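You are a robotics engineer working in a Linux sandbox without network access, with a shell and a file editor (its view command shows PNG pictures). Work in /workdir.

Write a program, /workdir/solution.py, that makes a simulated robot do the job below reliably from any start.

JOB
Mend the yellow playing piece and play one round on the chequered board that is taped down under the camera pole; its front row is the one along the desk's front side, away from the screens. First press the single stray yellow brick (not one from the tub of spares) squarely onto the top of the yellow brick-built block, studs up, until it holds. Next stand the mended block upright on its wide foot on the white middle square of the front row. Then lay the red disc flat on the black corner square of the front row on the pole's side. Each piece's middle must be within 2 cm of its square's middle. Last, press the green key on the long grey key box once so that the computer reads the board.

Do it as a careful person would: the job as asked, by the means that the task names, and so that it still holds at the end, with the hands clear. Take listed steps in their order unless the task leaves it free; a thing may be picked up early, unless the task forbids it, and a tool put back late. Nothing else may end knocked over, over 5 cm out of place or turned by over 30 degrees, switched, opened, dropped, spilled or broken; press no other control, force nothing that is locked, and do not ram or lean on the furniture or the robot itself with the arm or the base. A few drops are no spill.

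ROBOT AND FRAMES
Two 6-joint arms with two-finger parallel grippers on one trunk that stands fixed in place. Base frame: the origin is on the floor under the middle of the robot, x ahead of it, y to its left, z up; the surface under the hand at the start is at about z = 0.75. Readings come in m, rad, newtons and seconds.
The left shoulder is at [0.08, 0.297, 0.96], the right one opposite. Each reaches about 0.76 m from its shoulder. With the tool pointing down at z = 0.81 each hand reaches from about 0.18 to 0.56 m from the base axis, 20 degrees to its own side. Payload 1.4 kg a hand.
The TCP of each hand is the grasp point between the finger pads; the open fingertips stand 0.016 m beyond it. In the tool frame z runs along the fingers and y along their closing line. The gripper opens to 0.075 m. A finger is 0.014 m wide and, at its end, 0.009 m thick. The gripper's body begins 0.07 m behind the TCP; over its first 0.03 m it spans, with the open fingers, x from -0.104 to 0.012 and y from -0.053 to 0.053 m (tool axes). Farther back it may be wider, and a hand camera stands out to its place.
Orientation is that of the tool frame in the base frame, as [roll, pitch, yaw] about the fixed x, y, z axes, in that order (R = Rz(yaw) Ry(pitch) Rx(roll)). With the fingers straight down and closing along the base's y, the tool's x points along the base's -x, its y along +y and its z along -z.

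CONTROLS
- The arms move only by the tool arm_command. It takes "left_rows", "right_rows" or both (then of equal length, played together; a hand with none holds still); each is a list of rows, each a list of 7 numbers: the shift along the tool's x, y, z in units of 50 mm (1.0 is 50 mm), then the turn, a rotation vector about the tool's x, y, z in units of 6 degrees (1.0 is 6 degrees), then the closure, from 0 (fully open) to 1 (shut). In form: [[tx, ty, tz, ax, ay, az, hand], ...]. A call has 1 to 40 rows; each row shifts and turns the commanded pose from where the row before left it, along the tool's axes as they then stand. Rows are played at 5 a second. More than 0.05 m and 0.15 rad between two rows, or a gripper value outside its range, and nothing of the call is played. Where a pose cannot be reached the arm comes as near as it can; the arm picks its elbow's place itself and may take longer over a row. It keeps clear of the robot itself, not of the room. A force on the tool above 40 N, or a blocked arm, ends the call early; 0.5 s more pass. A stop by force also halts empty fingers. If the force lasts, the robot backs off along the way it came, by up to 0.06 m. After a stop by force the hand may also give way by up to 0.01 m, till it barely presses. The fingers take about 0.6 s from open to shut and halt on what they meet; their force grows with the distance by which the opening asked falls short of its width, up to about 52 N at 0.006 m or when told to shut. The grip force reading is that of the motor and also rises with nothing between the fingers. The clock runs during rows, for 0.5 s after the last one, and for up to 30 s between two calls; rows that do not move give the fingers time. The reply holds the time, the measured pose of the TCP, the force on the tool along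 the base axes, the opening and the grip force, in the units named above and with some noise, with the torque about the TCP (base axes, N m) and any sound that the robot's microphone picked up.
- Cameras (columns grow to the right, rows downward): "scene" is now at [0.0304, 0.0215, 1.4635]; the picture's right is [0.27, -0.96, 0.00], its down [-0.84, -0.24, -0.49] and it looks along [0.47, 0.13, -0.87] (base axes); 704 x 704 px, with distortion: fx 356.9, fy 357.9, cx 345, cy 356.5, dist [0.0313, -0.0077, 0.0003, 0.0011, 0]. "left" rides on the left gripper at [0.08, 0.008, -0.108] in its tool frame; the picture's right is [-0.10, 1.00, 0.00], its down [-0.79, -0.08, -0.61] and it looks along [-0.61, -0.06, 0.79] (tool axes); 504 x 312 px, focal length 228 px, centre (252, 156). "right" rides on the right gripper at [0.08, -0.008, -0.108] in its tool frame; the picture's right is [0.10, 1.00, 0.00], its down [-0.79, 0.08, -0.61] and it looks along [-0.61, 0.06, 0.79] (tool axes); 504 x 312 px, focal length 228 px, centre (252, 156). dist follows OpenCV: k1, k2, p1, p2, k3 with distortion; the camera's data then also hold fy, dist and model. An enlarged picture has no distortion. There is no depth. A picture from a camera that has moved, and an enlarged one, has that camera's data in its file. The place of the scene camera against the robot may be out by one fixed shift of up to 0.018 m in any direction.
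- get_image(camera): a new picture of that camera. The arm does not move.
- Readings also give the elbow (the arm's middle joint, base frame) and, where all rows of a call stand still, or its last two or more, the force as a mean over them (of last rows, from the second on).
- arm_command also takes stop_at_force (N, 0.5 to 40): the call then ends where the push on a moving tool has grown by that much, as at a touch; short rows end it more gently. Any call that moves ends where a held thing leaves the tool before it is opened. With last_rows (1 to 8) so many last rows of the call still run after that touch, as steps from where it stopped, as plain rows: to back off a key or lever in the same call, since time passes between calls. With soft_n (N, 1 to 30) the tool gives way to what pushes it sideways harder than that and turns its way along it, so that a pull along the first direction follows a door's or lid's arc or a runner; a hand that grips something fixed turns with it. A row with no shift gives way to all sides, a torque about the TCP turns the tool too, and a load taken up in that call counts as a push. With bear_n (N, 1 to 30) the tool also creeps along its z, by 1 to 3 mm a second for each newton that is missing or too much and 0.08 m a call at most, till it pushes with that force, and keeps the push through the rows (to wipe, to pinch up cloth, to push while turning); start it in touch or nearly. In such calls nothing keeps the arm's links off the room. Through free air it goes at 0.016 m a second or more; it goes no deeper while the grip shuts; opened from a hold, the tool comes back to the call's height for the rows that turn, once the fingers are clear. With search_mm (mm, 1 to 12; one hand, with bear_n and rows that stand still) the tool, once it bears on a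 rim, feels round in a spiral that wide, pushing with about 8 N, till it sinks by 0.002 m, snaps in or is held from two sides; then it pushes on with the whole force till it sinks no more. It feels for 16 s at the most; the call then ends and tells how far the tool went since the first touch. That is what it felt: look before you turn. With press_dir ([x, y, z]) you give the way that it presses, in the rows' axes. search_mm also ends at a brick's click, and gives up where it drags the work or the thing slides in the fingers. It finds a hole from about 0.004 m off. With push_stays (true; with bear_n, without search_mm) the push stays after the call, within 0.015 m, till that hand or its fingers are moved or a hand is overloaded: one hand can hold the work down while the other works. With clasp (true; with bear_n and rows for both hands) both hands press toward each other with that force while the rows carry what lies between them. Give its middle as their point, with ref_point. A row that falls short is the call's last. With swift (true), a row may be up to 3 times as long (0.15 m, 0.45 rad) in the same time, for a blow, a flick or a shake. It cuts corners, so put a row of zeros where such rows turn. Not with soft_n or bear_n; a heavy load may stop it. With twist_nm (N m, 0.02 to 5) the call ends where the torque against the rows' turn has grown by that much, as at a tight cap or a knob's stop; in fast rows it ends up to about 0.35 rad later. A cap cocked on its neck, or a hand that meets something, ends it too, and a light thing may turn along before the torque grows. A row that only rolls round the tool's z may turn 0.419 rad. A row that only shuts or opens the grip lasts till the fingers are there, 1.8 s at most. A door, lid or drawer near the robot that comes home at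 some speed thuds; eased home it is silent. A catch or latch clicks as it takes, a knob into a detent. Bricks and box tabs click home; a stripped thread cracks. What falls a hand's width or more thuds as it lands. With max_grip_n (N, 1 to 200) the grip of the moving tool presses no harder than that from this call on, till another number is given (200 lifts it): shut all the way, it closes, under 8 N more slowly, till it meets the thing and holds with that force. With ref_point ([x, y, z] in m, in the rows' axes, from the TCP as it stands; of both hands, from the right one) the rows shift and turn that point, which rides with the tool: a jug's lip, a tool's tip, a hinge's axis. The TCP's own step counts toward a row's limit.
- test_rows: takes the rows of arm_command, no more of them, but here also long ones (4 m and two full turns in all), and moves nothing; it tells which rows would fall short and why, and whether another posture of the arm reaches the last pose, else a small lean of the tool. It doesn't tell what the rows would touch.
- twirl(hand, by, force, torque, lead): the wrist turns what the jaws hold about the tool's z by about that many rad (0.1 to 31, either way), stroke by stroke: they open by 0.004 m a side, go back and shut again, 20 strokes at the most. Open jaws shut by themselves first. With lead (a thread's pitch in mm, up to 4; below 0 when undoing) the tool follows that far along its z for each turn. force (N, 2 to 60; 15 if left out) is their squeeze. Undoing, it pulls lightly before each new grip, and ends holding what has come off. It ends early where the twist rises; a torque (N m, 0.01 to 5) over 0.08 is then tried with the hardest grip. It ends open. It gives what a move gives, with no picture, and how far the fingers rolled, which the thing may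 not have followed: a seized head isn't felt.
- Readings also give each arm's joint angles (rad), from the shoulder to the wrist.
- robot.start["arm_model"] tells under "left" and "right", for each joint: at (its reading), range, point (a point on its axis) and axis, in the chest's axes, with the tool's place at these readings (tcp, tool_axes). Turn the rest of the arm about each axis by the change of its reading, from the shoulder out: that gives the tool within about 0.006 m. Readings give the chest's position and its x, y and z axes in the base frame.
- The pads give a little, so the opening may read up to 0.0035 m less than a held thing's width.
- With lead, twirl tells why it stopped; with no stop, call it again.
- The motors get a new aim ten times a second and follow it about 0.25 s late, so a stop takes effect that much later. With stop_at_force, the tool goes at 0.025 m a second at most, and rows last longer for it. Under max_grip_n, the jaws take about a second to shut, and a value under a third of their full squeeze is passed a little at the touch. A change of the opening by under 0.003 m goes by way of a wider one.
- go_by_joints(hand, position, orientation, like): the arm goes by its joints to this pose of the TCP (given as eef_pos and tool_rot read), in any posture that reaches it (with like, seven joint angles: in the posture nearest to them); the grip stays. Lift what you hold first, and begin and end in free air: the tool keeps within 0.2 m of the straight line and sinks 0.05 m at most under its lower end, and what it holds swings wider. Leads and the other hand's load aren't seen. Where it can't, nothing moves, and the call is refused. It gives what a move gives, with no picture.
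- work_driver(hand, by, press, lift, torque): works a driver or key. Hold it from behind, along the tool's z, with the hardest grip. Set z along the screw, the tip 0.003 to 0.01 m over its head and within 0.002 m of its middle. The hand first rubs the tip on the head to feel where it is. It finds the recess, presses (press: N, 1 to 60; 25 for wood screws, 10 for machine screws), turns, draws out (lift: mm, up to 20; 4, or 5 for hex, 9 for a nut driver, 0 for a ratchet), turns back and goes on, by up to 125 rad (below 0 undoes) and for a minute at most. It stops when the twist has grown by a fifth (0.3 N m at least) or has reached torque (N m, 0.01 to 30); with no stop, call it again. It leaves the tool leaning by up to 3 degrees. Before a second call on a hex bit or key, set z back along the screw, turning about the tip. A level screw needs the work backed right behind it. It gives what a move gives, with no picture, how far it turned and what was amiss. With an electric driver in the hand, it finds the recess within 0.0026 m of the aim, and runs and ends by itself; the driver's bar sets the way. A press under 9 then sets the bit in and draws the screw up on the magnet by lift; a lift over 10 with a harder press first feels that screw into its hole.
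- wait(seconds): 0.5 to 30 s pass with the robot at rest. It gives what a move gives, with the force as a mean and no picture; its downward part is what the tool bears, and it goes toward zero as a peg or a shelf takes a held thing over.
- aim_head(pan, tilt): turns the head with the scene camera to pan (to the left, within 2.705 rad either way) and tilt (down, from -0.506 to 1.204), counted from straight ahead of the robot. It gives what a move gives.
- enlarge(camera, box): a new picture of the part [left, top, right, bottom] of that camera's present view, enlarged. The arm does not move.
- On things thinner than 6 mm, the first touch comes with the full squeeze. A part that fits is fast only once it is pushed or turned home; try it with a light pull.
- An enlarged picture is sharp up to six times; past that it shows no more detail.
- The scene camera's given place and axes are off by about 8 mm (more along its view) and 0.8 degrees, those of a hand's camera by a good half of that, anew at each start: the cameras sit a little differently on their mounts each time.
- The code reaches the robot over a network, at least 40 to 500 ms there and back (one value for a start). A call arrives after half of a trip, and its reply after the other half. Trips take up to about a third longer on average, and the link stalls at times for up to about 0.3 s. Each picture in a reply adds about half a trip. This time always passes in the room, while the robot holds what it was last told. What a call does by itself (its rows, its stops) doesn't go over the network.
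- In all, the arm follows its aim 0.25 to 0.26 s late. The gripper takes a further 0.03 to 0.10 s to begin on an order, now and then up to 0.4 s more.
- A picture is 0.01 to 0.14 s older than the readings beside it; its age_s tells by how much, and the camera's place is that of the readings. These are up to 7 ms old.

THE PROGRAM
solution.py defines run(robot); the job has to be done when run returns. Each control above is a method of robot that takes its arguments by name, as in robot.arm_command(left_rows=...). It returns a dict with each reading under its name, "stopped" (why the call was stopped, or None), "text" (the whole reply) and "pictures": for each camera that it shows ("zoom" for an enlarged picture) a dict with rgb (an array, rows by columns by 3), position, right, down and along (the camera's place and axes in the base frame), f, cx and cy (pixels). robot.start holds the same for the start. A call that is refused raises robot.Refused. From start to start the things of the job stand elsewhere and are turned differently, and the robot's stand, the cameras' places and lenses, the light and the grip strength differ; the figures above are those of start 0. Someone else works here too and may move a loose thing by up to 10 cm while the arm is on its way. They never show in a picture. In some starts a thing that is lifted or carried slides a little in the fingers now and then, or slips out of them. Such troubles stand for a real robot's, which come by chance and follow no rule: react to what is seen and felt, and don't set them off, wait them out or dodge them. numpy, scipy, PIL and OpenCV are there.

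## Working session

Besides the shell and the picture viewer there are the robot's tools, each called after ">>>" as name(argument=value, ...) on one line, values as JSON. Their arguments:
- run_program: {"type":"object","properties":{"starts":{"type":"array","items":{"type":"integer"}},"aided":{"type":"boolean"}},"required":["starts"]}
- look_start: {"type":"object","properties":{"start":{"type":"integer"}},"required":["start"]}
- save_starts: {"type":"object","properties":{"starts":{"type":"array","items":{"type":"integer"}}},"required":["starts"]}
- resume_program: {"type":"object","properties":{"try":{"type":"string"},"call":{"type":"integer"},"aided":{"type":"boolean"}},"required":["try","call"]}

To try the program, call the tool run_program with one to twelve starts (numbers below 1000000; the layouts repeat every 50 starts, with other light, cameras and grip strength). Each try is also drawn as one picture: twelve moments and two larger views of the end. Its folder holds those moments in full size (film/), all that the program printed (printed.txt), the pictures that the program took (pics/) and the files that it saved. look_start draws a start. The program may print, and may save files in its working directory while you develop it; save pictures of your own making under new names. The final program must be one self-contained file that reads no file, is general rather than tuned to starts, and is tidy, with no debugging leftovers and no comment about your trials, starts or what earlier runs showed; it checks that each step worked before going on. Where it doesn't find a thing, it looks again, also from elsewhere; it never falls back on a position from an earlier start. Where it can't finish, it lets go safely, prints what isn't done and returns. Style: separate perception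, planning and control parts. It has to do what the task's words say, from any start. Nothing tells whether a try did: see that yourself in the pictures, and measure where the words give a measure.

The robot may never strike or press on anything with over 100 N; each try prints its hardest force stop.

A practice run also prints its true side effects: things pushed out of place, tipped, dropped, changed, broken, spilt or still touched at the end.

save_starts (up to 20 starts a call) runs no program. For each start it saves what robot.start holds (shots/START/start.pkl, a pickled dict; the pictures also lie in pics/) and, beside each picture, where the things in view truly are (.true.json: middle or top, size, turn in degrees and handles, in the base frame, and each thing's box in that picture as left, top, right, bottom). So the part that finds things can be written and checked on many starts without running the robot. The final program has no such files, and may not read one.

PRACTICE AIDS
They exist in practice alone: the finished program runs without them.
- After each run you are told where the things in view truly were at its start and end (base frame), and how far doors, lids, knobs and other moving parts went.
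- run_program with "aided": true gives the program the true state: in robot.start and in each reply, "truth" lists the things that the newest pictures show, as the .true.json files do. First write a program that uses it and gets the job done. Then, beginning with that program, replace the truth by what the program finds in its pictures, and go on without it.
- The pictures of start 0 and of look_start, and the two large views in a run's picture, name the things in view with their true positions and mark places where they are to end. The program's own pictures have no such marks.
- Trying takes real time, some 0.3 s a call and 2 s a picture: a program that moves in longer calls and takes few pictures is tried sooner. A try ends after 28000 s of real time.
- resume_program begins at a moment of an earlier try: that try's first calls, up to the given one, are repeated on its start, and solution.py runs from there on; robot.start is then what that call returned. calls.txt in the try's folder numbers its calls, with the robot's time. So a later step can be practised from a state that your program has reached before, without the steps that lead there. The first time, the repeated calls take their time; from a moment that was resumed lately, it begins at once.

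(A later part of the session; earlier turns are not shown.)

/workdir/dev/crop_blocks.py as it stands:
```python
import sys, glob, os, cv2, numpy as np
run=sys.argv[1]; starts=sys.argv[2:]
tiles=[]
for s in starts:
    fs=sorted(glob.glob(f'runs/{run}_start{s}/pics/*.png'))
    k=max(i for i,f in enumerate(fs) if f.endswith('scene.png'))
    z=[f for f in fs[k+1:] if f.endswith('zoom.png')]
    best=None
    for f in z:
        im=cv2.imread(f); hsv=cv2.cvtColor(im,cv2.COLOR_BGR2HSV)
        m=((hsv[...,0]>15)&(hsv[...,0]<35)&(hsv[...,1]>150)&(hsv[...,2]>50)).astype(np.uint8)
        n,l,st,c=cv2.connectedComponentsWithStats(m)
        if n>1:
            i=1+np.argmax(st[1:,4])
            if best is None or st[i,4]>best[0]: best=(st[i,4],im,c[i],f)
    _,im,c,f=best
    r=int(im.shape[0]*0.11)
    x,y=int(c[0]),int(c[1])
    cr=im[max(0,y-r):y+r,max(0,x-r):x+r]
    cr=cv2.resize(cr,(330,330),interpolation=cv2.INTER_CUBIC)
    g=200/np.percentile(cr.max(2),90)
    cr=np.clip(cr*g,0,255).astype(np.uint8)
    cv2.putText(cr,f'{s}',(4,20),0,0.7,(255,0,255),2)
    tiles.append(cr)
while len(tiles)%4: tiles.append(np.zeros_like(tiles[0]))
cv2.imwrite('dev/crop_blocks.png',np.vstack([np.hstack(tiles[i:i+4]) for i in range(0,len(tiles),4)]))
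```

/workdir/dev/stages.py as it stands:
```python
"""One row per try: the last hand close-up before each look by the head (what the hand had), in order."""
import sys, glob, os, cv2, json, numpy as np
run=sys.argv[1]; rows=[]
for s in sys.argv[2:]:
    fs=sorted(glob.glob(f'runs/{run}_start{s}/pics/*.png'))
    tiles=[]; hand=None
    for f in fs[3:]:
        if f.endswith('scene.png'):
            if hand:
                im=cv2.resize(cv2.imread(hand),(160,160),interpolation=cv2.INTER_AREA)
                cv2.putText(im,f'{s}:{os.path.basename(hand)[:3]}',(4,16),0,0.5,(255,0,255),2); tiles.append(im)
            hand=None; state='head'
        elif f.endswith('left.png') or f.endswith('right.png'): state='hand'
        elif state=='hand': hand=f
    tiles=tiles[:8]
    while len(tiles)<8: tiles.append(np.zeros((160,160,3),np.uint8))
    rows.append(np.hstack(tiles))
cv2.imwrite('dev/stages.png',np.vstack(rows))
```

View /workdir/dev/stages.png

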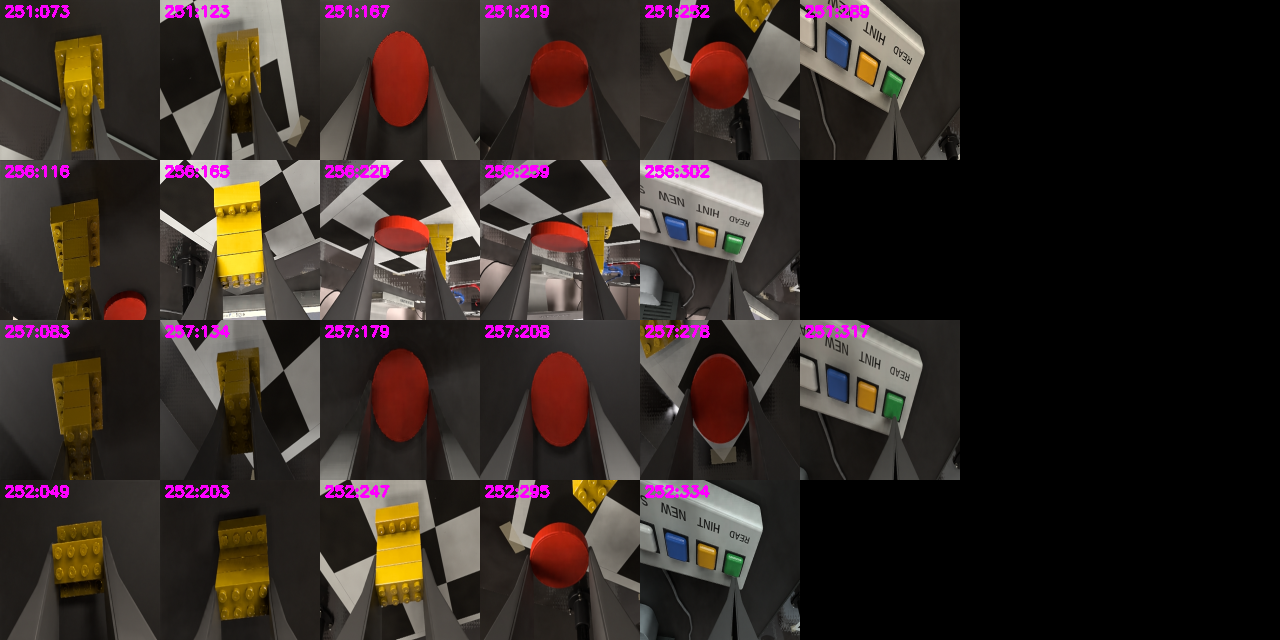

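>>> run_program(starts=[266,267,269,270,271,272,273,275,276,278,279,280], aided=false)

```text
start 266: the program ran to its end; ended at 363 s after 192 calls; force stops 0; side effects: none; picture: runs/069_start266/film.png
truly, at the start (base frame, m): middle brick middle [0.26, 0.023, 0.774], turned 58.0 degrees; block middle [0.267, 0.019, 0.755], turned 58.0 degrees; front centre square top [0.529, 0.163, 0.753], turned -90.0 degrees; disc middle [0.373, -0.1, 0.753], turned -178.0 degrees; front right square top [0.529, 0.105, 0.753], turned -90.0 degrees; read key middle [0.549, -0.144, 0.782], slid to -0.0 (shut 0.0, open 0.002); lower brick middle [0.26, 0.023, 0.764], turned 58.0 degrees; foot brick middle [0.253, 0.027, 0.755], turned 58.0 degrees; top brick middle [0.32, 0.23, 0.755], turned -90.0 degrees; camera shutter middle [0.573, 0.141, 1.225], slid to 0.022 (shut 0.0, open 0.022); hint key middle [0.549, -0.178, 0.781], slid to -0.0 (shut 0.0, open 0.002); new key middle [0.549, -0.212, 0.781], slid to -0.0 (shut 0.0, open 0.002); key box middle [0.545, -0.22, 0.765], turned -90.0 degrees; save key middle [0.549, -0.246, 0.781], slid to -0.0 (shut 0.0, open 0.002); level dial middle [0.547, -0.29, 0.788], turned to 0.0 degrees (shut 0.0, open 70.0)
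truly, at the end (base frame, m): middle brick middle [0.527, 0.167, 0.777], turned -31.0 degrees; block middle [0.523, 0.16, 0.758], turned -31.0 degrees; front centre square top [0.529, 0.163, 0.753], turned -90.0 degrees; disc middle [0.525, 0.099, 0.756], turned 164.0 degrees; front right square top [0.529, 0.105, 0.753], turned -90.0 degrees; read key middle [0.549, -0.144, 0.782], slid to -0.0 (shut 0.0, open 0.002); level dial middle [0.547, -0.29, 0.788], turned to 0.0 degrees (shut 0.0, open 70.0); save key middle [0.549, -0.246, 0.781], slid to -0.0 (shut 0.0, open 0.002); white wire middle [0.55, 0.5, 0.754]; new key middle [0.549, -0.212, 0.781], slid to -0.0 (shut 0.0, open 0.002); key box middle [0.545, -0.22, 0.765], turned -90.0 degrees; piece tray middle [0.575, -0.435, 0.761], turned -90.0 degrees; top brick middle [0.527, 0.167, 0.787], turned 149.0 degrees; lower brick middle [0.527, 0.167, 0.768], turned -31.0 degrees; hint key middle [0.549, -0.178, 0.781], slid to -0.0 (shut 0.0, open 0.002); foot brick middle [0.532, 0.174, 0.758], turned -31.0 degrees
truly, parts that move: read key slides from 0 (shut) to 2 (open) mm: -0 at the start, -0 to 1.5 on the way, -0 at the end; camera shutter slides from 0 (shut) to 22 (open) mm: 22 at the start, 22 to 22 on the way, 22 at the end; hint key slides from 0 (shut) to 2 (open) mm: -0 at the start, -0 to -0 on the way, -0 at the end; new key slides from 0 (shut) to 2 (open) mm: -0 at the start, -0 to -0 on the way, -0 at the end; save key slides from 0 (shut) to 2 (open) mm: -0 at the start, -0 to -0 on the way, -0 at the end; level dial turns from 0 (shut) to 70 (open) degrees: 0 at the start, 0 to 0 on the way, 0 at the end; upright monitor power key slides from 0 (shut) to 2 (open) mm: -0 at the start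, -0 to -0 on the way, -0 at the end
All steps are done.

start 267: the program ran to its end; ended at 346 s after 210 calls; force stops 0; side effects: none; picture: runs/069_start267/film.png
truly, at the start (base frame, m): middle brick middle [0.236, 0.126, 0.774], turned 166.0 degrees; block middle [0.238, 0.134, 0.755], turned 166.0 degrees; front centre square top [0.529, 0.113, 0.753], turned -90.0 degrees; disc middle [0.354, -0.123, 0.753], turned 170.0 degrees; front right square top [0.529, 0.055, 0.753], turned -90.0 degrees; read key middle [0.549, -0.194, 0.782], slid to -0.0 (shut 0.0, open 0.002); lower brick middle [0.236, 0.126, 0.764], turned 166.0 degrees; top brick middle [0.32, 0.18, 0.755], turned -90.0 degrees; foot brick middle [0.234, 0.118, 0.755], turned 166.0 degrees; hint key middle [0.549, -0.228, 0.781], slid to -0.0 (shut 0.0, open 0.002); new key middle [0.549, -0.262, 0.781], slid to -0.0 (shut 0.0, open 0.002); key box middle [0.545, -0.27, 0.765], turned -90.0 degrees; save key middle [0.549, -0.296, 0.781], slid to -0.0 (shut 0.0, open 0.002); level dial middle [0.547, -0.34, 0.788], turned to 0.0 degrees (shut 0.0, open 70.0); camera shutter middle [0.573, 0.091, 1.225], slid to 0.022 (shut 0.0, open 0.022); camera lead middle [0.709, -0.176, 1.079]
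truly, at the end (base frame, m): middle brick middle [0.531, 0.114, 0.777], turned -105.0 degrees; block middle [0.524, 0.116, 0.758], turned -105.0 degrees; front centre square top [0.529, 0.113, 0.753], turned -90.0 degrees; disc middle [0.53, 0.047, 0.756], turned 169.0 degrees; front right square top [0.529, 0.055, 0.753], turned -90.0 degrees; read key middle [0.549, -0.194, 0.782], slid to -0.0 (shut 0.0, open 0.002); level dial middle [0.547, -0.34, 0.788], turned to 0.0 degrees (shut 0.0, open 70.0); save key middle [0.549, -0.296, 0.781], slid to -0.0 (shut 0.0, open 0.002); new key middle [0.549, -0.262, 0.781], slid to -0.0 (shut 0.0, open 0.002); key box middle [0.545, -0.27, 0.765], turned -90.0 degrees; white wire middle [0.55, 0.45, 0.754]; hint key middle [0.549, -0.228, 0.781], slid to -0.0 (shut 0.0, open 0.002); piece tray middle [0.575, -0.485, 0.761], turned -90.0 degrees; red wire middle [0.589, 0.468, 0.754]; top brick middle [0.531, 0.114, 0.787], turned 75.0 degrees; lower brick middle [0.531, 0.114, 0.768], turned -105.0 degrees
truly, parts that move: read key slides from 0 (shut) to 2 (open) mm: -0 at the start, -0 to 1.5 on the way, -0 at the end; hint key slides from 0 (shut) to 2 (open) mm: -0 at the start, -0 to -0 on the way, -0 at the end; new key slides from 0 (shut) to 2 (open) mm: -0 at the start, -0 to -0 on the way, -0 at the end; save key slides from 0 (shut) to 2 (open) mm: -0 at the start, -0 to -0 on the way, -0 at the end; level dial turns from 0 (shut) to 70 (open) degrees: 0 at the start, 0 to 0 on the way, 0 at the end; camera shutter slides from 0 (shut) to 22 (open) mm: 22 at the start, 22 to 22 on the way, 22 at the end; upright monitor power key slides from 0 (shut) to 2 (open) mm: -0 at the start, -0 to -0 on the way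, -0 at the end
All steps are done.

start 269: the program ran to its end; ended at 378 s after 252 calls; force stops 0; side effects: none; picture: runs/069_start269/film.png
truly, at the start (base frame, m): middle brick middle [0.232, -0.044, 0.774], turned -89.0 degrees; block middle [0.224, -0.044, 0.755], turned -89.0 degrees; front centre square top [0.529, 0.063, 0.753], turned -90.0 degrees; disc middle [0.211, -0.139, 0.753], turned 61.0 degrees; front right square top [0.529, 0.005, 0.753], turned -90.0 degrees; read key middle [0.549, -0.244, 0.782], slid to -0.0 (shut 0.0, open 0.002); top brick middle [0.32, 0.13, 0.755], turned -90.0 degrees; hint key middle [0.549, -0.278, 0.781], slid to -0.0 (shut 0.0, open 0.002); new key middle [0.549, -0.312, 0.781], slid to -0.0 (shut 0.0, open 0.002); key box middle [0.545, -0.32, 0.765], turned -90.0 degrees; save key middle [0.549, -0.346, 0.781], slid to -0.0 (shut 0.0, open 0.002); level dial middle [0.547, -0.39, 0.788], turned to 0.0 degrees (shut 0.0, open 70.0); camera lead middle [0.709, -0.226, 1.079]; camera shutter middle [0.573, 0.041, 1.225], slid to 0.022 (shut 0.0, open 0.022); white wire middle [0.55, 0.4, 0.754]
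truly, at the end (base frame, m): middle brick middle [0.531, 0.064, 0.777], turned -30.0 degrees; block middle [0.527, 0.057, 0.758], turned -30.0 degrees; front centre square top [0.529, 0.063, 0.753], turned -90.0 degrees; disc middle [0.53, 0.004, 0.756], turned 17.0 degrees; front right square top [0.529, 0.005, 0.753], turned -90.0 degrees; read key middle [0.549, -0.244, 0.782], slid to -0.0 (shut 0.0, open 0.002); level dial middle [0.547, -0.39, 0.788], turned to 0.0 degrees (shut 0.0, open 70.0); save key middle [0.549, -0.346, 0.781], slid to -0.0 (shut 0.0, open 0.002); new key middle [0.549, -0.312, 0.781], slid to -0.0 (shut 0.0, open 0.002); key box middle [0.545, -0.32, 0.765], turned -90.0 degrees; hint key middle [0.549, -0.278, 0.781], slid to -0.0 (shut 0.0, open 0.002); white wire middle [0.55, 0.4, 0.754]; red wire middle [0.589, 0.418, 0.754]; piece tray middle [0.575, -0.535, 0.761], turned -90.0 degrees; computer mouse middle [0.52, 0.635, 0.769], turned -82.0 degrees
truly, parts that move: read key slides from 0 (shut) to 2 (open) mm: -0 at the start, -0 to 1.5 on the way, -0 at the end; hint key slides from 0 (shut) to 2 (open) mm: -0 at the start, -0 to -0 on the way, -0 at the end; new key slides from 0 (shut) to 2 (open) mm: -0 at the start, -0 to -0 on the way, -0 at the end; save key slides from 0 (shut) to 2 (open) mm: -0 at the start, -0 to -0 on the way, -0 at the end; level dial turns from 0 (shut) to 70 (open) degrees: 0 at the start, 0 to 0 on the way, 0 at the end; camera shutter slides from 0 (shut) to 22 (open) mm: 22 at the start, 22 to 22 on the way, 22 at the end; wide monitor power key slides from 0 (shut) to 2 (open) mm: -0 at the start, -0 to -0 on the way, -0 at the end
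All steps are done.

start 270: the program ran to its end; ended at 294 s after 200 calls; force stops 0; side effects: none; picture: runs/069_start270/film.png
truly, at the start (base frame, m): middle brick middle [0.33, -0.052, 0.774], turned -55.0 degrees; block middle [0.323, -0.057, 0.755], turned -55.0 degrees; front centre square top [0.479, 0.063, 0.753], turned -90.0 degrees; disc middle [0.279, -0.218, 0.753], turned -129.0 degrees; front right square top [0.479, 0.005, 0.753], turned -90.0 degrees; read key middle [0.499, -0.244, 0.782], slid to -0.0 (shut 0.0, open 0.002); lower brick middle [0.33, -0.052, 0.764], turned -55.0 degrees; top brick middle [0.27, 0.13, 0.755], turned -90.0 degrees; foot brick middle [0.337, -0.048, 0.755], turned -55.0 degrees; hint key middle [0.499, -0.278, 0.781], slid to -0.0 (shut 0.0, open 0.002); new key middle [0.499, -0.312, 0.781], slid to -0.0 (shut 0.0, open 0.002); key box middle [0.495, -0.32, 0.765], turned -90.0 degrees; camera shutter middle [0.523, 0.041, 1.225], slid to 0.022 (shut 0.0, open 0.022); save key middle [0.499, -0.346, 0.781], slid to -0.0 (shut 0.0, open 0.002); level dial middle [0.497, -0.39, 0.788], turned to 0.0 degrees (shut 0.0, open 70.0); camera lead middle [0.659, -0.226, 1.079]
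truly, at the end (base frame, m): middle brick middle [0.475, 0.068, 0.777], turned -30.0 degrees; block middle [0.471, 0.061, 0.758], turned -30.0 degrees; front centre square top [0.479, 0.063, 0.753], turned -90.0 degrees; disc middle [0.481, -0.002, 0.756], turned -175.0 degrees; front right square top [0.479, 0.005, 0.753], turned -90.0 degrees; read key middle [0.499, -0.244, 0.782], slid to -0.0 (shut 0.0, open 0.002); level dial middle [0.497, -0.39, 0.788], turned to 0.0 degrees (shut 0.0, open 70.0); save key middle [0.499, -0.346, 0.781], slid to -0.0 (shut 0.0, open 0.002); new key middle [0.499, -0.312, 0.781], slid to -0.0 (shut 0.0, open 0.002); key box middle [0.495, -0.32, 0.765], turned -90.0 degrees; hint key middle [0.499, -0.278, 0.781], slid to -0.0 (shut 0.0, open 0.002); white wire middle [0.5, 0.4, 0.754]; red wire middle [0.539, 0.418, 0.754]; piece tray middle [0.525, -0.535, 0.761], turned -90.0 degrees; blue data plug middle [0.619, 0.359, 0.758], turned -62.0 degrees; top brick middle [0.475, 0.068, 0.787], turned -30.0 degrees
truly, parts that move: read key slides from 0 (shut) to 2 (open) mm: -0 at the start, -0 to 1.5 on the way, -0 at the end; hint key slides from 0 (shut) to 2 (open) mm: -0 at the start, -0 to -0 on the way, -0 at the end; new key slides from 0 (shut) to 2 (open) mm: -0 at the start, -0 to -0 on the way, -0 at the end; camera shutter slides from 0 (shut) to 22 (open) mm: 22 at the start, 22 to 22 on the way, 22 at the end; save key slides from 0 (shut) to 2 (open) mm: -0 at the start, -0 to -0 on the way, -0 at the end; level dial turns from 0 (shut) to 70 (open) degrees: 0 at the start, 0 to 0 on the way, 0 at the end; upright monitor power key slides from 0 (shut) to 2 (open) mm: -0 at the start, -0 to -0 on the way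, -0 at the end; brighter key slides from 0 (shut) to 2 (open) mm: -0 at the start, -0 to -0 on the way, -0 at the end
All steps are done.

start 271: the program ran to its end; ended at 333 s after 199 calls; force stops 0; side effects: none; picture: runs/069_start271/film.png
truly, at the start (base frame, m): middle brick middle [0.335, 0.07, 0.774], turned -39.0 degrees; block middle [0.33, 0.064, 0.755], turned -39.0 degrees; front centre square top [0.579, 0.113, 0.753], turned -90.0 degrees; disc middle [0.285, -0.169, 0.753], turned -111.0 degrees; front right square top [0.579, 0.055, 0.753], turned -90.0 degrees; read key middle [0.599, -0.194, 0.782], slid to -0.0 (shut 0.0, open 0.002); lower brick middle [0.335, 0.07, 0.764], turned -39.0 degrees; foot brick middle [0.34, 0.076, 0.755], turned -39.0 degrees; top brick middle [0.37, 0.18, 0.755], turned -90.0 degrees; camera shutter middle [0.623, 0.091, 1.225], slid to 0.022 (shut 0.0, open 0.022); hint key middle [0.599, -0.228, 0.781], slid to -0.0 (shut 0.0, open 0.002); new key middle [0.599, -0.262, 0.781], slid to -0.0 (shut 0.0, open 0.002); key box middle [0.595, -0.27, 0.765], turned -90.0 degrees
truly, at the end (base frame, m): middle brick middle [0.581, 0.112, 0.777], turned -15.0 degrees; block middle [0.579, 0.105, 0.758], turned -15.0 degrees; front centre square top [0.579, 0.113, 0.753], turned -90.0 degrees; disc middle [0.583, 0.058, 0.756], turned -156.0 degrees; front right square top [0.579, 0.055, 0.753], turned -90.0 degrees; read key middle [0.599, -0.194, 0.782], slid to -0.0 (shut 0.0, open 0.002); level dial middle [0.597, -0.34, 0.788], turned to 0.0 degrees (shut 0.0, open 70.0); save key middle [0.599, -0.296, 0.781], slid to -0.0 (shut 0.0, open 0.002); new key middle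 [0.599, -0.262, 0.781], slid to -0.0 (shut 0.0, open 0.002); key box middle [0.595, -0.27, 0.765], turned -90.0 degrees; white wire middle [0.6, 0.45, 0.754]; hint key middle [0.599, -0.228, 0.781], slid to -0.0 (shut 0.0, open 0.002); piece tray middle [0.625, -0.485, 0.761], turned -90.0 degrees; red wire middle [0.639, 0.468, 0.754]
truly, parts that move: read key slides from 0 (shut) to 2 (open) mm: -0 at the start, -0 to 1.5 on the way, -0 at the end; camera shutter slides from 0 (shut) to 22 (open) mm: 22 at the start, 22 to 22 on the way, 22 at the end; hint key slides from 0 (shut) to 2 (open) mm: -0 at the start, -0 to -0 on the way, -0 at the end; new key slides from 0 (shut) to 2 (open) mm: -0 at the start, -0 to -0 on the way, -0 at the end; level dial turns from 0 (shut) to 70 (open) degrees: 0 at the start, 0 to 0 on the way, 0 at the end; save key slides from 0 (shut) to 2 (open) mm: -0 at the start, -0 to -0 on the way, -0 at the end; wide monitor power key slides from 0 (shut) to 2 (open) mm: -0 at the start, -0 to -0 on the way, -0 at the end
All steps are done.

start 272: the program ran to its end; ended at 346 s after 191 calls; force stops 0; side effects: none; picture: runs/069_start272/film.png
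truly, at the start (base frame, m): middle brick middle [0.233, 0.075, 0.774], turned -175.0 degrees; block middle [0.232, 0.083, 0.755], turned -175.0 degrees; front centre square top [0.529, 0.113, 0.753], turned -90.0 degrees; disc middle [0.357, -0.011, 0.753], turned 28.0 degrees; front right square top [0.529, 0.055, 0.753], turned -90.0 degrees; read key middle [0.549, -0.194, 0.782], slid to -0.0 (shut 0.0, open 0.002); top brick middle [0.32, 0.18, 0.755], turned -90.0 degrees; lower brick middle [0.233, 0.075, 0.764], turned -175.0 degrees; foot brick middle [0.234, 0.067, 0.755], turned -175.0 degrees; hint key middle [0.549, -0.228, 0.781], slid to -0.0 (shut 0.0, open 0.002); new key middle [0.549, -0.262, 0.781], slid to -0.0 (shut 0.0, open 0.002); key box middle [0.545, -0.27, 0.765], turned -90.0 degrees; save key middle [0.549, -0.296, 0.781], slid to -0.0 (shut 0.0, open 0.002); level dial middle [0.547, -0.34, 0.788], turned to 0.0 degrees (shut 0.0, open 70.0); camera shutter middle [0.573, 0.091, 1.225], slid to 0.022 (shut 0.0, open 0.022); camera lead middle [0.709, -0.176, 1.079]
truly, at the end (base frame, m): middle brick middle [0.532, 0.118, 0.777], turned 135.0 degrees; block middle [0.537, 0.123, 0.758], turned 135.0 degrees; front centre square top [0.529, 0.113, 0.753], turned -90.0 degrees; disc middle [0.527, 0.049, 0.756], turned 13.0 degrees; front right square top [0.529, 0.055, 0.753], turned -90.0 degrees; read key middle [0.549, -0.194, 0.782], slid to -0.0 (shut 0.0, open 0.002); level dial middle [0.547, -0.34, 0.788], turned to 0.0 degrees (shut 0.0, open 70.0); save key middle [0.549, -0.296, 0.781], slid to -0.0 (shut 0.0, open 0.002); new key middle [0.549, -0.262, 0.781], slid to -0.0 (shut 0.0, open 0.002); key box middle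 [0.545, -0.27, 0.765], turned -90.0 degrees; white wire middle [0.55, 0.45, 0.754]; hint key middle [0.549, -0.228, 0.781], slid to -0.0 (shut 0.0, open 0.002); piece tray middle [0.575, -0.485, 0.761], turned -90.0 degrees; red wire middle [0.589, 0.468, 0.754]; top brick middle [0.532, 0.118, 0.787], turned -45.0 degrees; lower brick middle [0.532, 0.118, 0.768], turned 135.0 degrees
truly, parts that move: read key slides from 0 (shut) to 2 (open) mm: -0 at the start, -0 to 1.5 on the way, -0 at the end; hint key slides from 0 (shut) to 2 (open) mm: -0 at the start, -0 to -0 on the way, -0 at the end; new key slides from 0 (shut) to 2 (open) mm: -0 at the start, -0 to -0 on the way, -0 at the end; save key slides from 0 (shut) to 2 (open) mm: -0 at the start, -0 to -0 on the way, -0 at the end; level dial turns from 0 (shut) to 70 (open) degrees: 0 at the start, 0 to 0 on the way, 0 at the end; camera shutter slides from 0 (shut) to 22 (open) mm: 22 at the start, 22 to 22 on the way, 22 at the end; wide monitor power key slides from 0 (shut) to 2 (open) mm: -0 at the start, -0 to -0 on the way, -0 at the end; upright monitor power key slides from 0 (shut) to 2 (open) mm: -0 at the start, -0 to -0 on the way, -0 at the end
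All steps are done.

start 273: the program ran to its end; ended at 358 s after 210 calls; force stops 0; side effects: none; picture: runs/069_start273/film.png
truly, at the start (base frame, m): middle brick middle [0.333, 0.13, 0.774], turned -110.0 degrees; block middle [0.326, 0.133, 0.755], turned -110.0 degrees; front centre square top [0.629, 0.113, 0.753], turned -90.0 degrees; disc middle [0.345, -0.139, 0.753], turned 92.0 degrees; front right square top [0.629, 0.055, 0.753], turned -90.0 degrees; read key middle [0.649, -0.194, 0.782], slid to -0.0 (shut 0.0, open 0.002); lower brick middle [0.333, 0.13, 0.764], turned -110.0 degrees; foot brick middle [0.341, 0.127, 0.755], turned -110.0 degrees; top brick middle [0.42, 0.18, 0.755], turned -90.0 degrees; hint key middle [0.649, -0.228, 0.781], slid to -0.0 (shut 0.0, open 0.002); new key middle [0.649, -0.262, 0.781], slid to -0.0 (shut 0.0, open 0.002); key box middle [0.645, -0.27, 0.765], turned -90.0 degrees; save key middle [0.649, -0.296, 0.781], slid to -0.0 (shut 0.0, open 0.002); level dial middle [0.647, -0.34, 0.788], turned to 0.0 degrees (shut 0.0, open 70.0); camera shutter middle [0.673, 0.091, 1.225], slid to 0.022 (shut 0.0, open 0.022); white wire middle [0.65, 0.45, 0.754]
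truly, at the end (base frame, m): middle brick middle [0.632, 0.112, 0.777], turned -15.0 degrees; block middle [0.63, 0.104, 0.758], turned -15.0 degrees; front centre square top [0.629, 0.113, 0.753], turned -90.0 degrees; disc middle [0.635, 0.045, 0.756], turned -133.0 degrees; front right square top [0.629, 0.055, 0.753], turned -90.0 degrees; read key middle [0.649, -0.194, 0.782], slid to -0.0 (shut 0.0, open 0.002); level dial middle [0.647, -0.34, 0.788], turned to 0.0 degrees (shut 0.0, open 70.0); save key middle [0.649, -0.296, 0.781], slid to -0.0 (shut 0.0, open 0.002); new key middle [0.649, -0.262, 0.781], slid to -0.0 (shut 0.0, open 0.002); key box middle [0.645, -0.27, 0.765], turned -90.0 degrees
truly, parts that move: read key slides from 0 (shut) to 2 (open) mm: -0 at the start, -0 to 1.5 on the way, -0 at the end; hint key slides from 0 (shut) to 2 (open) mm: -0 at the start, -0 to -0 on the way, -0 at the end; new key slides from 0 (shut) to 2 (open) mm: -0 at the start, -0 to -0 on the way, -0 at the end; save key slides from 0 (shut) to 2 (open) mm: -0 at the start, -0 to -0 on the way, -0 at the end; level dial turns from 0 (shut) to 70 (open) degrees: 0 at the start, 0 to 0 on the way, 0 at the end; camera shutter slides from 0 (shut) to 22 (open) mm: 22 at the start, 22 to 22 on the way, 22 at the end; dimmer key slides from 0 (shut) to 2 (open) mm: -0 at the start, -0 to -0 on the way, -0 at the end; wide monitor power key slides from 0 (shut) to 2 (open) mm: -0 at the start, -0 to -0 on the way, -0 at the end
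All steps are done.

start 275: the program ran to its end; ended at 406 s after 223 calls; force stops 0; side effects: none; picture: runs/069_start275/film.png
truly, at the start (base frame, m): middle brick middle [0.286, 0.071, 0.774], turned 24.0 degrees; block middle [0.289, 0.064, 0.755], turned 24.0 degrees; front centre square top [0.579, 0.113, 0.753], turned -90.0 degrees; disc middle [0.266, -0.074, 0.753], turned 117.0 degrees; front right square top [0.579, 0.055, 0.753], turned -90.0 degrees; read key middle [0.599, -0.194, 0.782], slid to -0.0 (shut 0.0, open 0.002); lower brick middle [0.286, 0.071, 0.764], turned 24.0 degrees; foot brick middle [0.283, 0.078, 0.755], turned 24.0 degrees; top brick middle [0.37, 0.18, 0.755], turned -90.0 degrees; hint key middle [0.599, -0.228, 0.781], slid to -0.0 (shut 0.0, open 0.002); new key middle [0.599, -0.262, 0.781], slid to -0.0 (shut 0.0, open 0.002); key box middle [0.595, -0.27, 0.765], turned -90.0 degrees; save key middle [0.599, -0.296, 0.781], slid to -0.0 (shut 0.0, open 0.002); level dial middle [0.597, -0.34, 0.788], turned to 0.0 degrees (shut 0.0, open 70.0); camera shutter middle [0.623, 0.091, 1.225], slid to 0.022 (shut 0.0, open 0.022)
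truly, at the end (base frame, m): middle brick middle [0.579, 0.114, 0.777], turned 75.0 degrees; block middle [0.586, 0.112, 0.758], turned 75.0 degrees; front centre square top [0.579, 0.113, 0.753], turned -90.0 degrees; disc middle [0.588, 0.056, 0.756], turned 157.0 degrees; front right square top [0.579, 0.055, 0.753], turned -90.0 degrees; read key middle [0.599, -0.194, 0.782], slid to -0.0 (shut 0.0, open 0.002); level dial middle [0.597, -0.34, 0.788], turned to 0.0 degrees (shut 0.0, open 70.0); save key middle [0.599, -0.296, 0.781], slid to -0.0 (shut 0.0, open 0.002); new key middle [0.599, -0.262, 0.781], slid to -0.0 (shut 0.0, open 0.002); key box middle [0.595, -0.27, 0.765], turned -90.0 degrees; hint key middle [0.599, -0.228, 0.781], slid to -0.0 (shut 0.0, open 0.002); white wire middle [0.6, 0.45, 0.754]; piece tray middle [0.625, -0.485, 0.761], turned -90.0 degrees; red wire middle [0.639, 0.468, 0.754]
truly, parts that move: read key slides from 0 (shut) to 2 (open) mm: -0 at the start, -0 to 1.5 on the way, -0 at the end; hint key slides from 0 (shut) to 2 (open) mm: -0 at the start, -0 to -0 on the way, -0 at the end; new key slides from 0 (shut) to 2 (open) mm: -0 at the start, -0 to -0 on the way, -0 at the end; save key slides from 0 (shut) to 2 (open) mm: -0 at the start, -0 to -0 on the way, -0 at the end; level dial turns from 0 (shut) to 70 (open) degrees: 0 at the start, 0 to 0 on the way, 0 at the end; camera shutter slides from 0 (shut) to 22 (open) mm: 22 at the start, 22 to 22 on the way, 22 at the end; brighter key slides from 0 (shut) to 2 (open) mm: -0 at the start, -0 to -0 on the way, -0 at the end; dimmer key slides from 0 (shut) to 2 (open) mm: -0 at the start, -0 to -0 on the way, -0 at the end
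Setback: stopped in row 16 (right hand): the held thing left the tool; the commanded pose is now the measured one
All steps are done.

start 276: the program ran to its end; ended at 307 s after 208 calls; force stops 0; side effects: none; picture: runs/069_start276/film.png
truly, at the start (base frame, m): middle brick middle [0.435, 0.031, 0.774], turned -101.0 degrees; block middle [0.427, 0.033, 0.755], turned -101.0 degrees; front centre square top [0.579, 0.163, 0.753], turned -90.0 degrees; disc middle [0.332, -0.163, 0.753], turned -1.0 degrees; front right square top [0.579, 0.105, 0.753], turned -90.0 degrees; read key middle [0.599, -0.144, 0.782], slid to -0.0 (shut 0.0, open 0.002); top brick middle [0.37, 0.23, 0.755], turned -90.0 degrees; lower brick middle [0.435, 0.031, 0.764], turned -101.0 degrees; hint key middle [0.599, -0.178, 0.781], slid to -0.0 (shut 0.0, open 0.002); new key middle [0.599, -0.212, 0.781], slid to -0.0 (shut 0.0, open 0.002); key box middle [0.595, -0.22, 0.765], turned -90.0 degrees; save key middle [0.599, -0.246, 0.781], slid to -0.0 (shut 0.0, open 0.002); camera shutter middle [0.623, 0.141, 1.225], slid to 0.022 (shut 0.0, open 0.022); level dial middle [0.597, -0.29, 0.788], turned to 0.0 degrees (shut 0.0, open 70.0)
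truly, at the end (base frame, m): middle brick middle [0.58, 0.165, 0.777], turned -105.0 degrees; block middle [0.573, 0.167, 0.758], turned -105.0 degrees; front centre square top [0.579, 0.163, 0.753], turned -90.0 degrees; disc middle [0.581, 0.097, 0.756], turned 17.0 degrees; front right square top [0.579, 0.105, 0.753], turned -90.0 degrees; read key middle [0.599, -0.144, 0.782], slid to -0.0 (shut 0.0, open 0.002); level dial middle [0.597, -0.29, 0.788], turned to 0.0 degrees (shut 0.0, open 70.0); save key middle [0.599, -0.246, 0.781], slid to -0.0 (shut 0.0, open 0.002); white wire middle [0.6, 0.501, 0.754]; new key middle [0.599, -0.212, 0.781], slid to -0.0 (shut 0.0, open 0.002); key box middle [0.595, -0.22, 0.765], turned -90.0 degrees; top brick middle [0.58, 0.165, 0.787], turned -105.0 degrees; piece tray middle [0.625, -0.435, 0.761], turned -90.0 degrees; lower brick middle [0.58, 0.165, 0.768], turned -105.0 degrees; hint key middle [0.599, -0.178, 0.781], slid to -0.0 (shut 0.0, open 0.002); foot brick middle [0.588, 0.163, 0.758], turned -105.0 degrees
truly, parts that move: read key slides from 0 (shut) to 2 (open) mm: -0 at the start, -0 to 1.5 on the way, -0 at the end; hint key slides from 0 (shut) to 2 (open) mm: -0 at the start, -0 to -0 on the way, -0 at the end; new key slides from 0 (shut) to 2 (open) mm: -0 at the start, -0 to -0 on the way, -0 at the end; save key slides from 0 (shut) to 2 (open) mm: -0 at the start, -0 to -0 on the way, -0 at the end; camera shutter slides from 0 (shut) to 22 (open) mm: 22 at the start, 22 to 22 on the way, 22 at the end; level dial turns from 0 (shut) to 70 (open) degrees: 0 at the start, 0 to 0 on the way, 0 at the end; wide monitor power key slides from 0 (shut) to 2 (open) mm: -0 at the start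, -0 to -0 on the way, -0 at the end; upright monitor power key slides from 0 (shut) to 2 (open) mm: -0 at the start, -0 to -0 on the way, -0 at the end
All steps are done.

start 278: the program ran to its end; ended at 287 s after 191 calls; force stops 0; side effects: none; picture: runs/069_start278/film.png
truly, at the start (base frame, m): middle brick middle [0.407, 0.023, 0.774], turned -99.0 degrees; block middle [0.399, 0.024, 0.755], turned -99.0 degrees; front centre square top [0.529, 0.113, 0.753], turned -90.0 degrees; disc middle [0.273, -0.164, 0.753], turned -37.0 degrees; front right square top [0.529, 0.055, 0.753], turned -90.0 degrees; read key middle [0.549, -0.194, 0.782], slid to -0.0 (shut 0.0, open 0.002); top brick middle [0.32, 0.18, 0.755], turned -90.0 degrees; lower brick middle [0.407, 0.023, 0.764], turned -99.0 degrees; foot brick middle [0.415, 0.022, 0.755], turned -99.0 degrees; camera shutter middle [0.573, 0.091, 1.225], slid to 0.022 (shut 0.0, open 0.022); white wire middle [0.55, 0.451, 0.754]; hint key middle [0.549, -0.228, 0.781], slid to -0.0 (shut 0.0, open 0.002); red wire middle [0.589, 0.468, 0.754]; new key middle [0.549, -0.262, 0.781], slid to -0.0 (shut 0.0, open 0.002); key box middle [0.545, -0.27, 0.765], turned -90.0 degrees; blue data plug middle [0.669, 0.409, 0.758], turned -62.0 degrees
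truly, at the end (base frame, m): middle brick middle [0.528, 0.115, 0.777], turned -105.0 degrees; block middle [0.52, 0.117, 0.758], turned -105.0 degrees; front centre square top [0.529, 0.113, 0.753], turned -90.0 degrees; disc middle [0.527, 0.052, 0.756], turned -24.0 degrees; front right square top [0.529, 0.055, 0.753], turned -90.0 degrees; read key middle [0.549, -0.194, 0.782], slid to -0.0 (shut 0.0, open 0.002); level dial middle [0.547, -0.34, 0.788], turned to 0.0 degrees (shut 0.0, open 70.0); save key middle [0.549, -0.296, 0.781], slid to -0.0 (shut 0.0, open 0.002); new key middle [0.549, -0.262, 0.781], slid to -0.0 (shut 0.0, open 0.002); key box middle [0.545, -0.27, 0.765], turned -90.0 degrees; white wire middle [0.55, 0.451, 0.754]; hint key middle [0.549, -0.228, 0.781], slid to -0.0 (shut 0.0, open 0.002); piece tray middle [0.575, -0.485, 0.761], turned -90.0 degrees; red wire middle [0.589, 0.468, 0.754]; top brick middle [0.528, 0.115, 0.787], turned -105.0 degrees; lower brick middle [0.528, 0.115, 0.768], turned -105.0 degrees
truly, parts that move: read key slides from 0 (shut) to 2 (open) mm: -0 at the start, -0 to 1.5 on the way, -0 at the end; camera shutter slides from 0 (shut) to 22 (open) mm: 22 at the start, 22 to 22 on the way, 22 at the end; hint key slides from 0 (shut) to 2 (open) mm: -0 at the start, -0 to -0 on the way, -0 at the end; new key slides from 0 (shut) to 2 (open) mm: -0 at the start, -0 to -0 on the way, -0 at the end; level dial turns from 0 (shut) to 70 (open) degrees: 0 at the start, 0 to 0 on the way, 0 at the end; save key slides from 0 (shut) to 2 (open) mm: -0 at the start, -0 to -0 on the way, -0 at the end; upright monitor power key slides from 0 (shut) to 2 (open) mm: -0 at the start, -0 to -0 on the way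, -0 at the end
All steps are done.

start 279: the program ran to its end; ended at 298 s after 189 calls; force stops 0; side effects: none; picture: runs/069_start279/film.png
truly, at the start (base frame, m): middle brick middle [0.305, 0.049, 0.774], turned -67.0 degrees; block middle [0.298, 0.046, 0.755], turned -67.0 degrees; front centre square top [0.529, 0.163, 0.753], turned -90.0 degrees; disc middle [0.365, -0.055, 0.753], turned 123.0 degrees; front right square top [0.529, 0.105, 0.753], turned -90.0 degrees; read key middle [0.549, -0.144, 0.782], slid to -0.0 (shut 0.0, open 0.002); top brick middle [0.32, 0.23, 0.755], turned -90.0 degrees; lower brick middle [0.305, 0.049, 0.764], turned -67.0 degrees; foot brick middle [0.312, 0.052, 0.755], turned -67.0 degrees; hint key middle [0.549, -0.178, 0.781], slid to -0.0 (shut 0.0, open 0.002); new key middle [0.549, -0.212, 0.781], slid to -0.0 (shut 0.0, open 0.002); key box middle [0.545, -0.22, 0.765], turned -90.0 degrees; save key middle [0.549, -0.246, 0.781], slid to -0.0 (shut 0.0, open 0.002); level dial middle [0.547, -0.29, 0.788], turned to 0.0 degrees (shut 0.0, open 70.0); camera shutter middle [0.573, 0.141, 1.225], slid to 0.022 (shut 0.0, open 0.022); camera lead middle [0.709, -0.126, 1.079]
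truly, at the end (base frame, m): middle brick middle [0.526, 0.168, 0.777], turned 150.0 degrees; block middle [0.53, 0.175, 0.758], turned 150.0 degrees; front centre square top [0.529, 0.163, 0.753], turned -90.0 degrees; disc middle [0.526, 0.101, 0.756], turned 114.0 degrees; front right square top [0.529, 0.105, 0.753], turned -90.0 degrees; read key middle [0.549, -0.144, 0.782], slid to -0.0 (shut 0.0, open 0.002); level dial middle [0.547, -0.29, 0.788], turned to 0.0 degrees (shut 0.0, open 70.0); save key middle [0.549, -0.246, 0.781], slid to -0.0 (shut 0.0, open 0.002); white wire middle [0.55, 0.5, 0.754]; new key middle [0.549, -0.212, 0.781], slid to -0.0 (shut 0.0, open 0.002); piece tray middle [0.575, -0.435, 0.761], turned -90.0 degrees; key box middle [0.545, -0.22, 0.765], turned -90.0 degrees; top brick middle [0.526, 0.168, 0.787], turned 150.0 degrees; lower brick middle [0.526, 0.168, 0.768], turned 150.0 degrees; hint key middle [0.549, -0.178, 0.781], slid to -0.0 (shut 0.0, open 0.002); foot brick middle [0.522, 0.161, 0.758], turned 150.0 degrees
truly, parts that move: read key slides from 0 (shut) to 2 (open) mm: -0 at the start, -0 to 1.5 on the way, -0 at the end; hint key slides from 0 (shut) to 2 (open) mm: -0 at the start, -0 to -0 on the way, -0 at the end; new key slides from 0 (shut) to 2 (open) mm: -0 at the start, -0 to -0 on the way, -0 at the end; save key slides from 0 (shut) to 2 (open) mm: -0 at the start, -0 to -0 on the way, -0 at the end; level dial turns from 0 (shut) to 70 (open) degrees: 0 at the start, 0 to 0 on the way, 0 at the end; camera shutter slides from 0 (shut) to 22 (open) mm: 22 at the start, 22 to 22 on the way, 22 at the end
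All steps are done.

start 280: the program ran to its end; ended at 375 s after 195 calls; force stops 0; side effects: none; picture: runs/069_start280/film.png
truly, at the start (base frame, m): middle brick middle [0.249, 0.027, 0.774], turned 37.0 degrees; block middle [0.254, 0.021, 0.755], turned 37.0 degrees; front centre square top [0.529, 0.113, 0.753], turned -90.0 degrees; disc middle [0.424, -0.05, 0.755], turned 170.0 degrees; front right square top [0.529, 0.055, 0.753], turned -90.0 degrees; read key middle [0.549, -0.194, 0.782], slid to -0.0 (shut 0.0, open 0.002); top brick middle [0.32, 0.18, 0.755], turned -90.0 degrees; lower brick middle [0.249, 0.027, 0.764], turned 37.0 degrees; foot brick middle [0.244, 0.033, 0.755], turned 37.0 degrees; hint key middle [0.549, -0.228, 0.781], slid to -0.0 (shut 0.0, open 0.002); new key middle [0.549, -0.262, 0.781], slid to -0.0 (shut 0.0, open 0.002); key box middle [0.545, -0.27, 0.765], turned -90.0 degrees; save key middle [0.549, -0.296, 0.781], slid to -0.0 (shut 0.0, open 0.002); camera shutter middle [0.573, 0.091, 1.225], slid to 0.022 (shut 0.0, open 0.022); white wire middle [0.55, 0.45, 0.754]; level dial middle [0.547, -0.34, 0.788], turned to 0.0 degrees (shut 0.0, open 70.0)
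truly, at the end (base frame, m): middle brick middle [0.527, 0.119, 0.777], turned -44.0 degrees; block middle [0.521, 0.114, 0.758], turned -44.0 degrees; front centre square top [0.529, 0.113, 0.753], turned -90.0 degrees; disc middle [0.53, 0.049, 0.756], turned 156.0 degrees; front right square top [0.529, 0.055, 0.753], turned -90.0 degrees; read key middle [0.549, -0.194, 0.782], slid to -0.0 (shut 0.0, open 0.002); level dial middle [0.547, -0.34, 0.788], turned to 0.0 degrees (shut 0.0, open 70.0); save key middle [0.549, -0.296, 0.781], slid to -0.0 (shut 0.0, open 0.002); new key middle [0.549, -0.262, 0.781], slid to -0.0 (shut 0.0, open 0.002); key box middle [0.545, -0.27, 0.765], turned -90.0 degrees; white wire middle [0.55, 0.45, 0.754]; hint key middle [0.549, -0.228, 0.781], slid to -0.0 (shut 0.0, open 0.002); piece tray middle [0.575, -0.485, 0.761], turned -90.0 degrees; red wire middle [0.589, 0.468, 0.754]; top brick middle [0.527, 0.119, 0.787], turned 136.0 degrees; lower brick middle [0.527, 0.119, 0.768], turned -44.0 degrees
truly, parts that move: read key slides from 0 (shut) to 2 (open) mm: -0 at the start, -0 to 1.5 on the way, -0 at the end; hint key slides from 0 (shut) to 2 (open) mm: -0 at the start, -0 to -0 on the way, -0 at the end; new key slides from 0 (shut) to 2 (open) mm: -0 at the start, -0 to -0 on the way, -0 at the end; save key slides from 0 (shut) to 2 (open) mm: -0 at the start, -0 to -0 on the way, -0 at the end; camera shutter slides from 0 (shut) to 22 (open) mm: 22 at the start, 22 to 22 on the way, 22 at the end; level dial turns from 0 (shut) to 70 (open) degrees: 0 at the start, 0 to 0 on the way, 0 at the end; wide monitor power key slides from 0 (shut) to 2 (open) mm: -0 at the start, -0 to -0 on the way, -0 at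 the end; upright monitor power key slides from 0 (shut) to 2 (open) mm: -0 at the start, -0 to -0 on the way, -0 at the end
All steps are done.
```

```bash
cd /workdir; python3 dev/crop_blocks.py 069 266 267 269 270 271 272 273 275 276 278 279 280; python3 dev/stages.py 069 275; python3 - <<'EOF'
import cv2, numpy as np
a=cv2.imread('/workdir/dev/crop_blocks.png'); b=cv2.imread('/workdir/dev/stages.png')
b=np.pad(b,((0,0),(0,a.shape[1]-b.shape[1]),(0,0)))
cv2.imwrite('/workdir/dev/both.png',np.vstack([a,b]))
EOF
```

```text
(no output)
```

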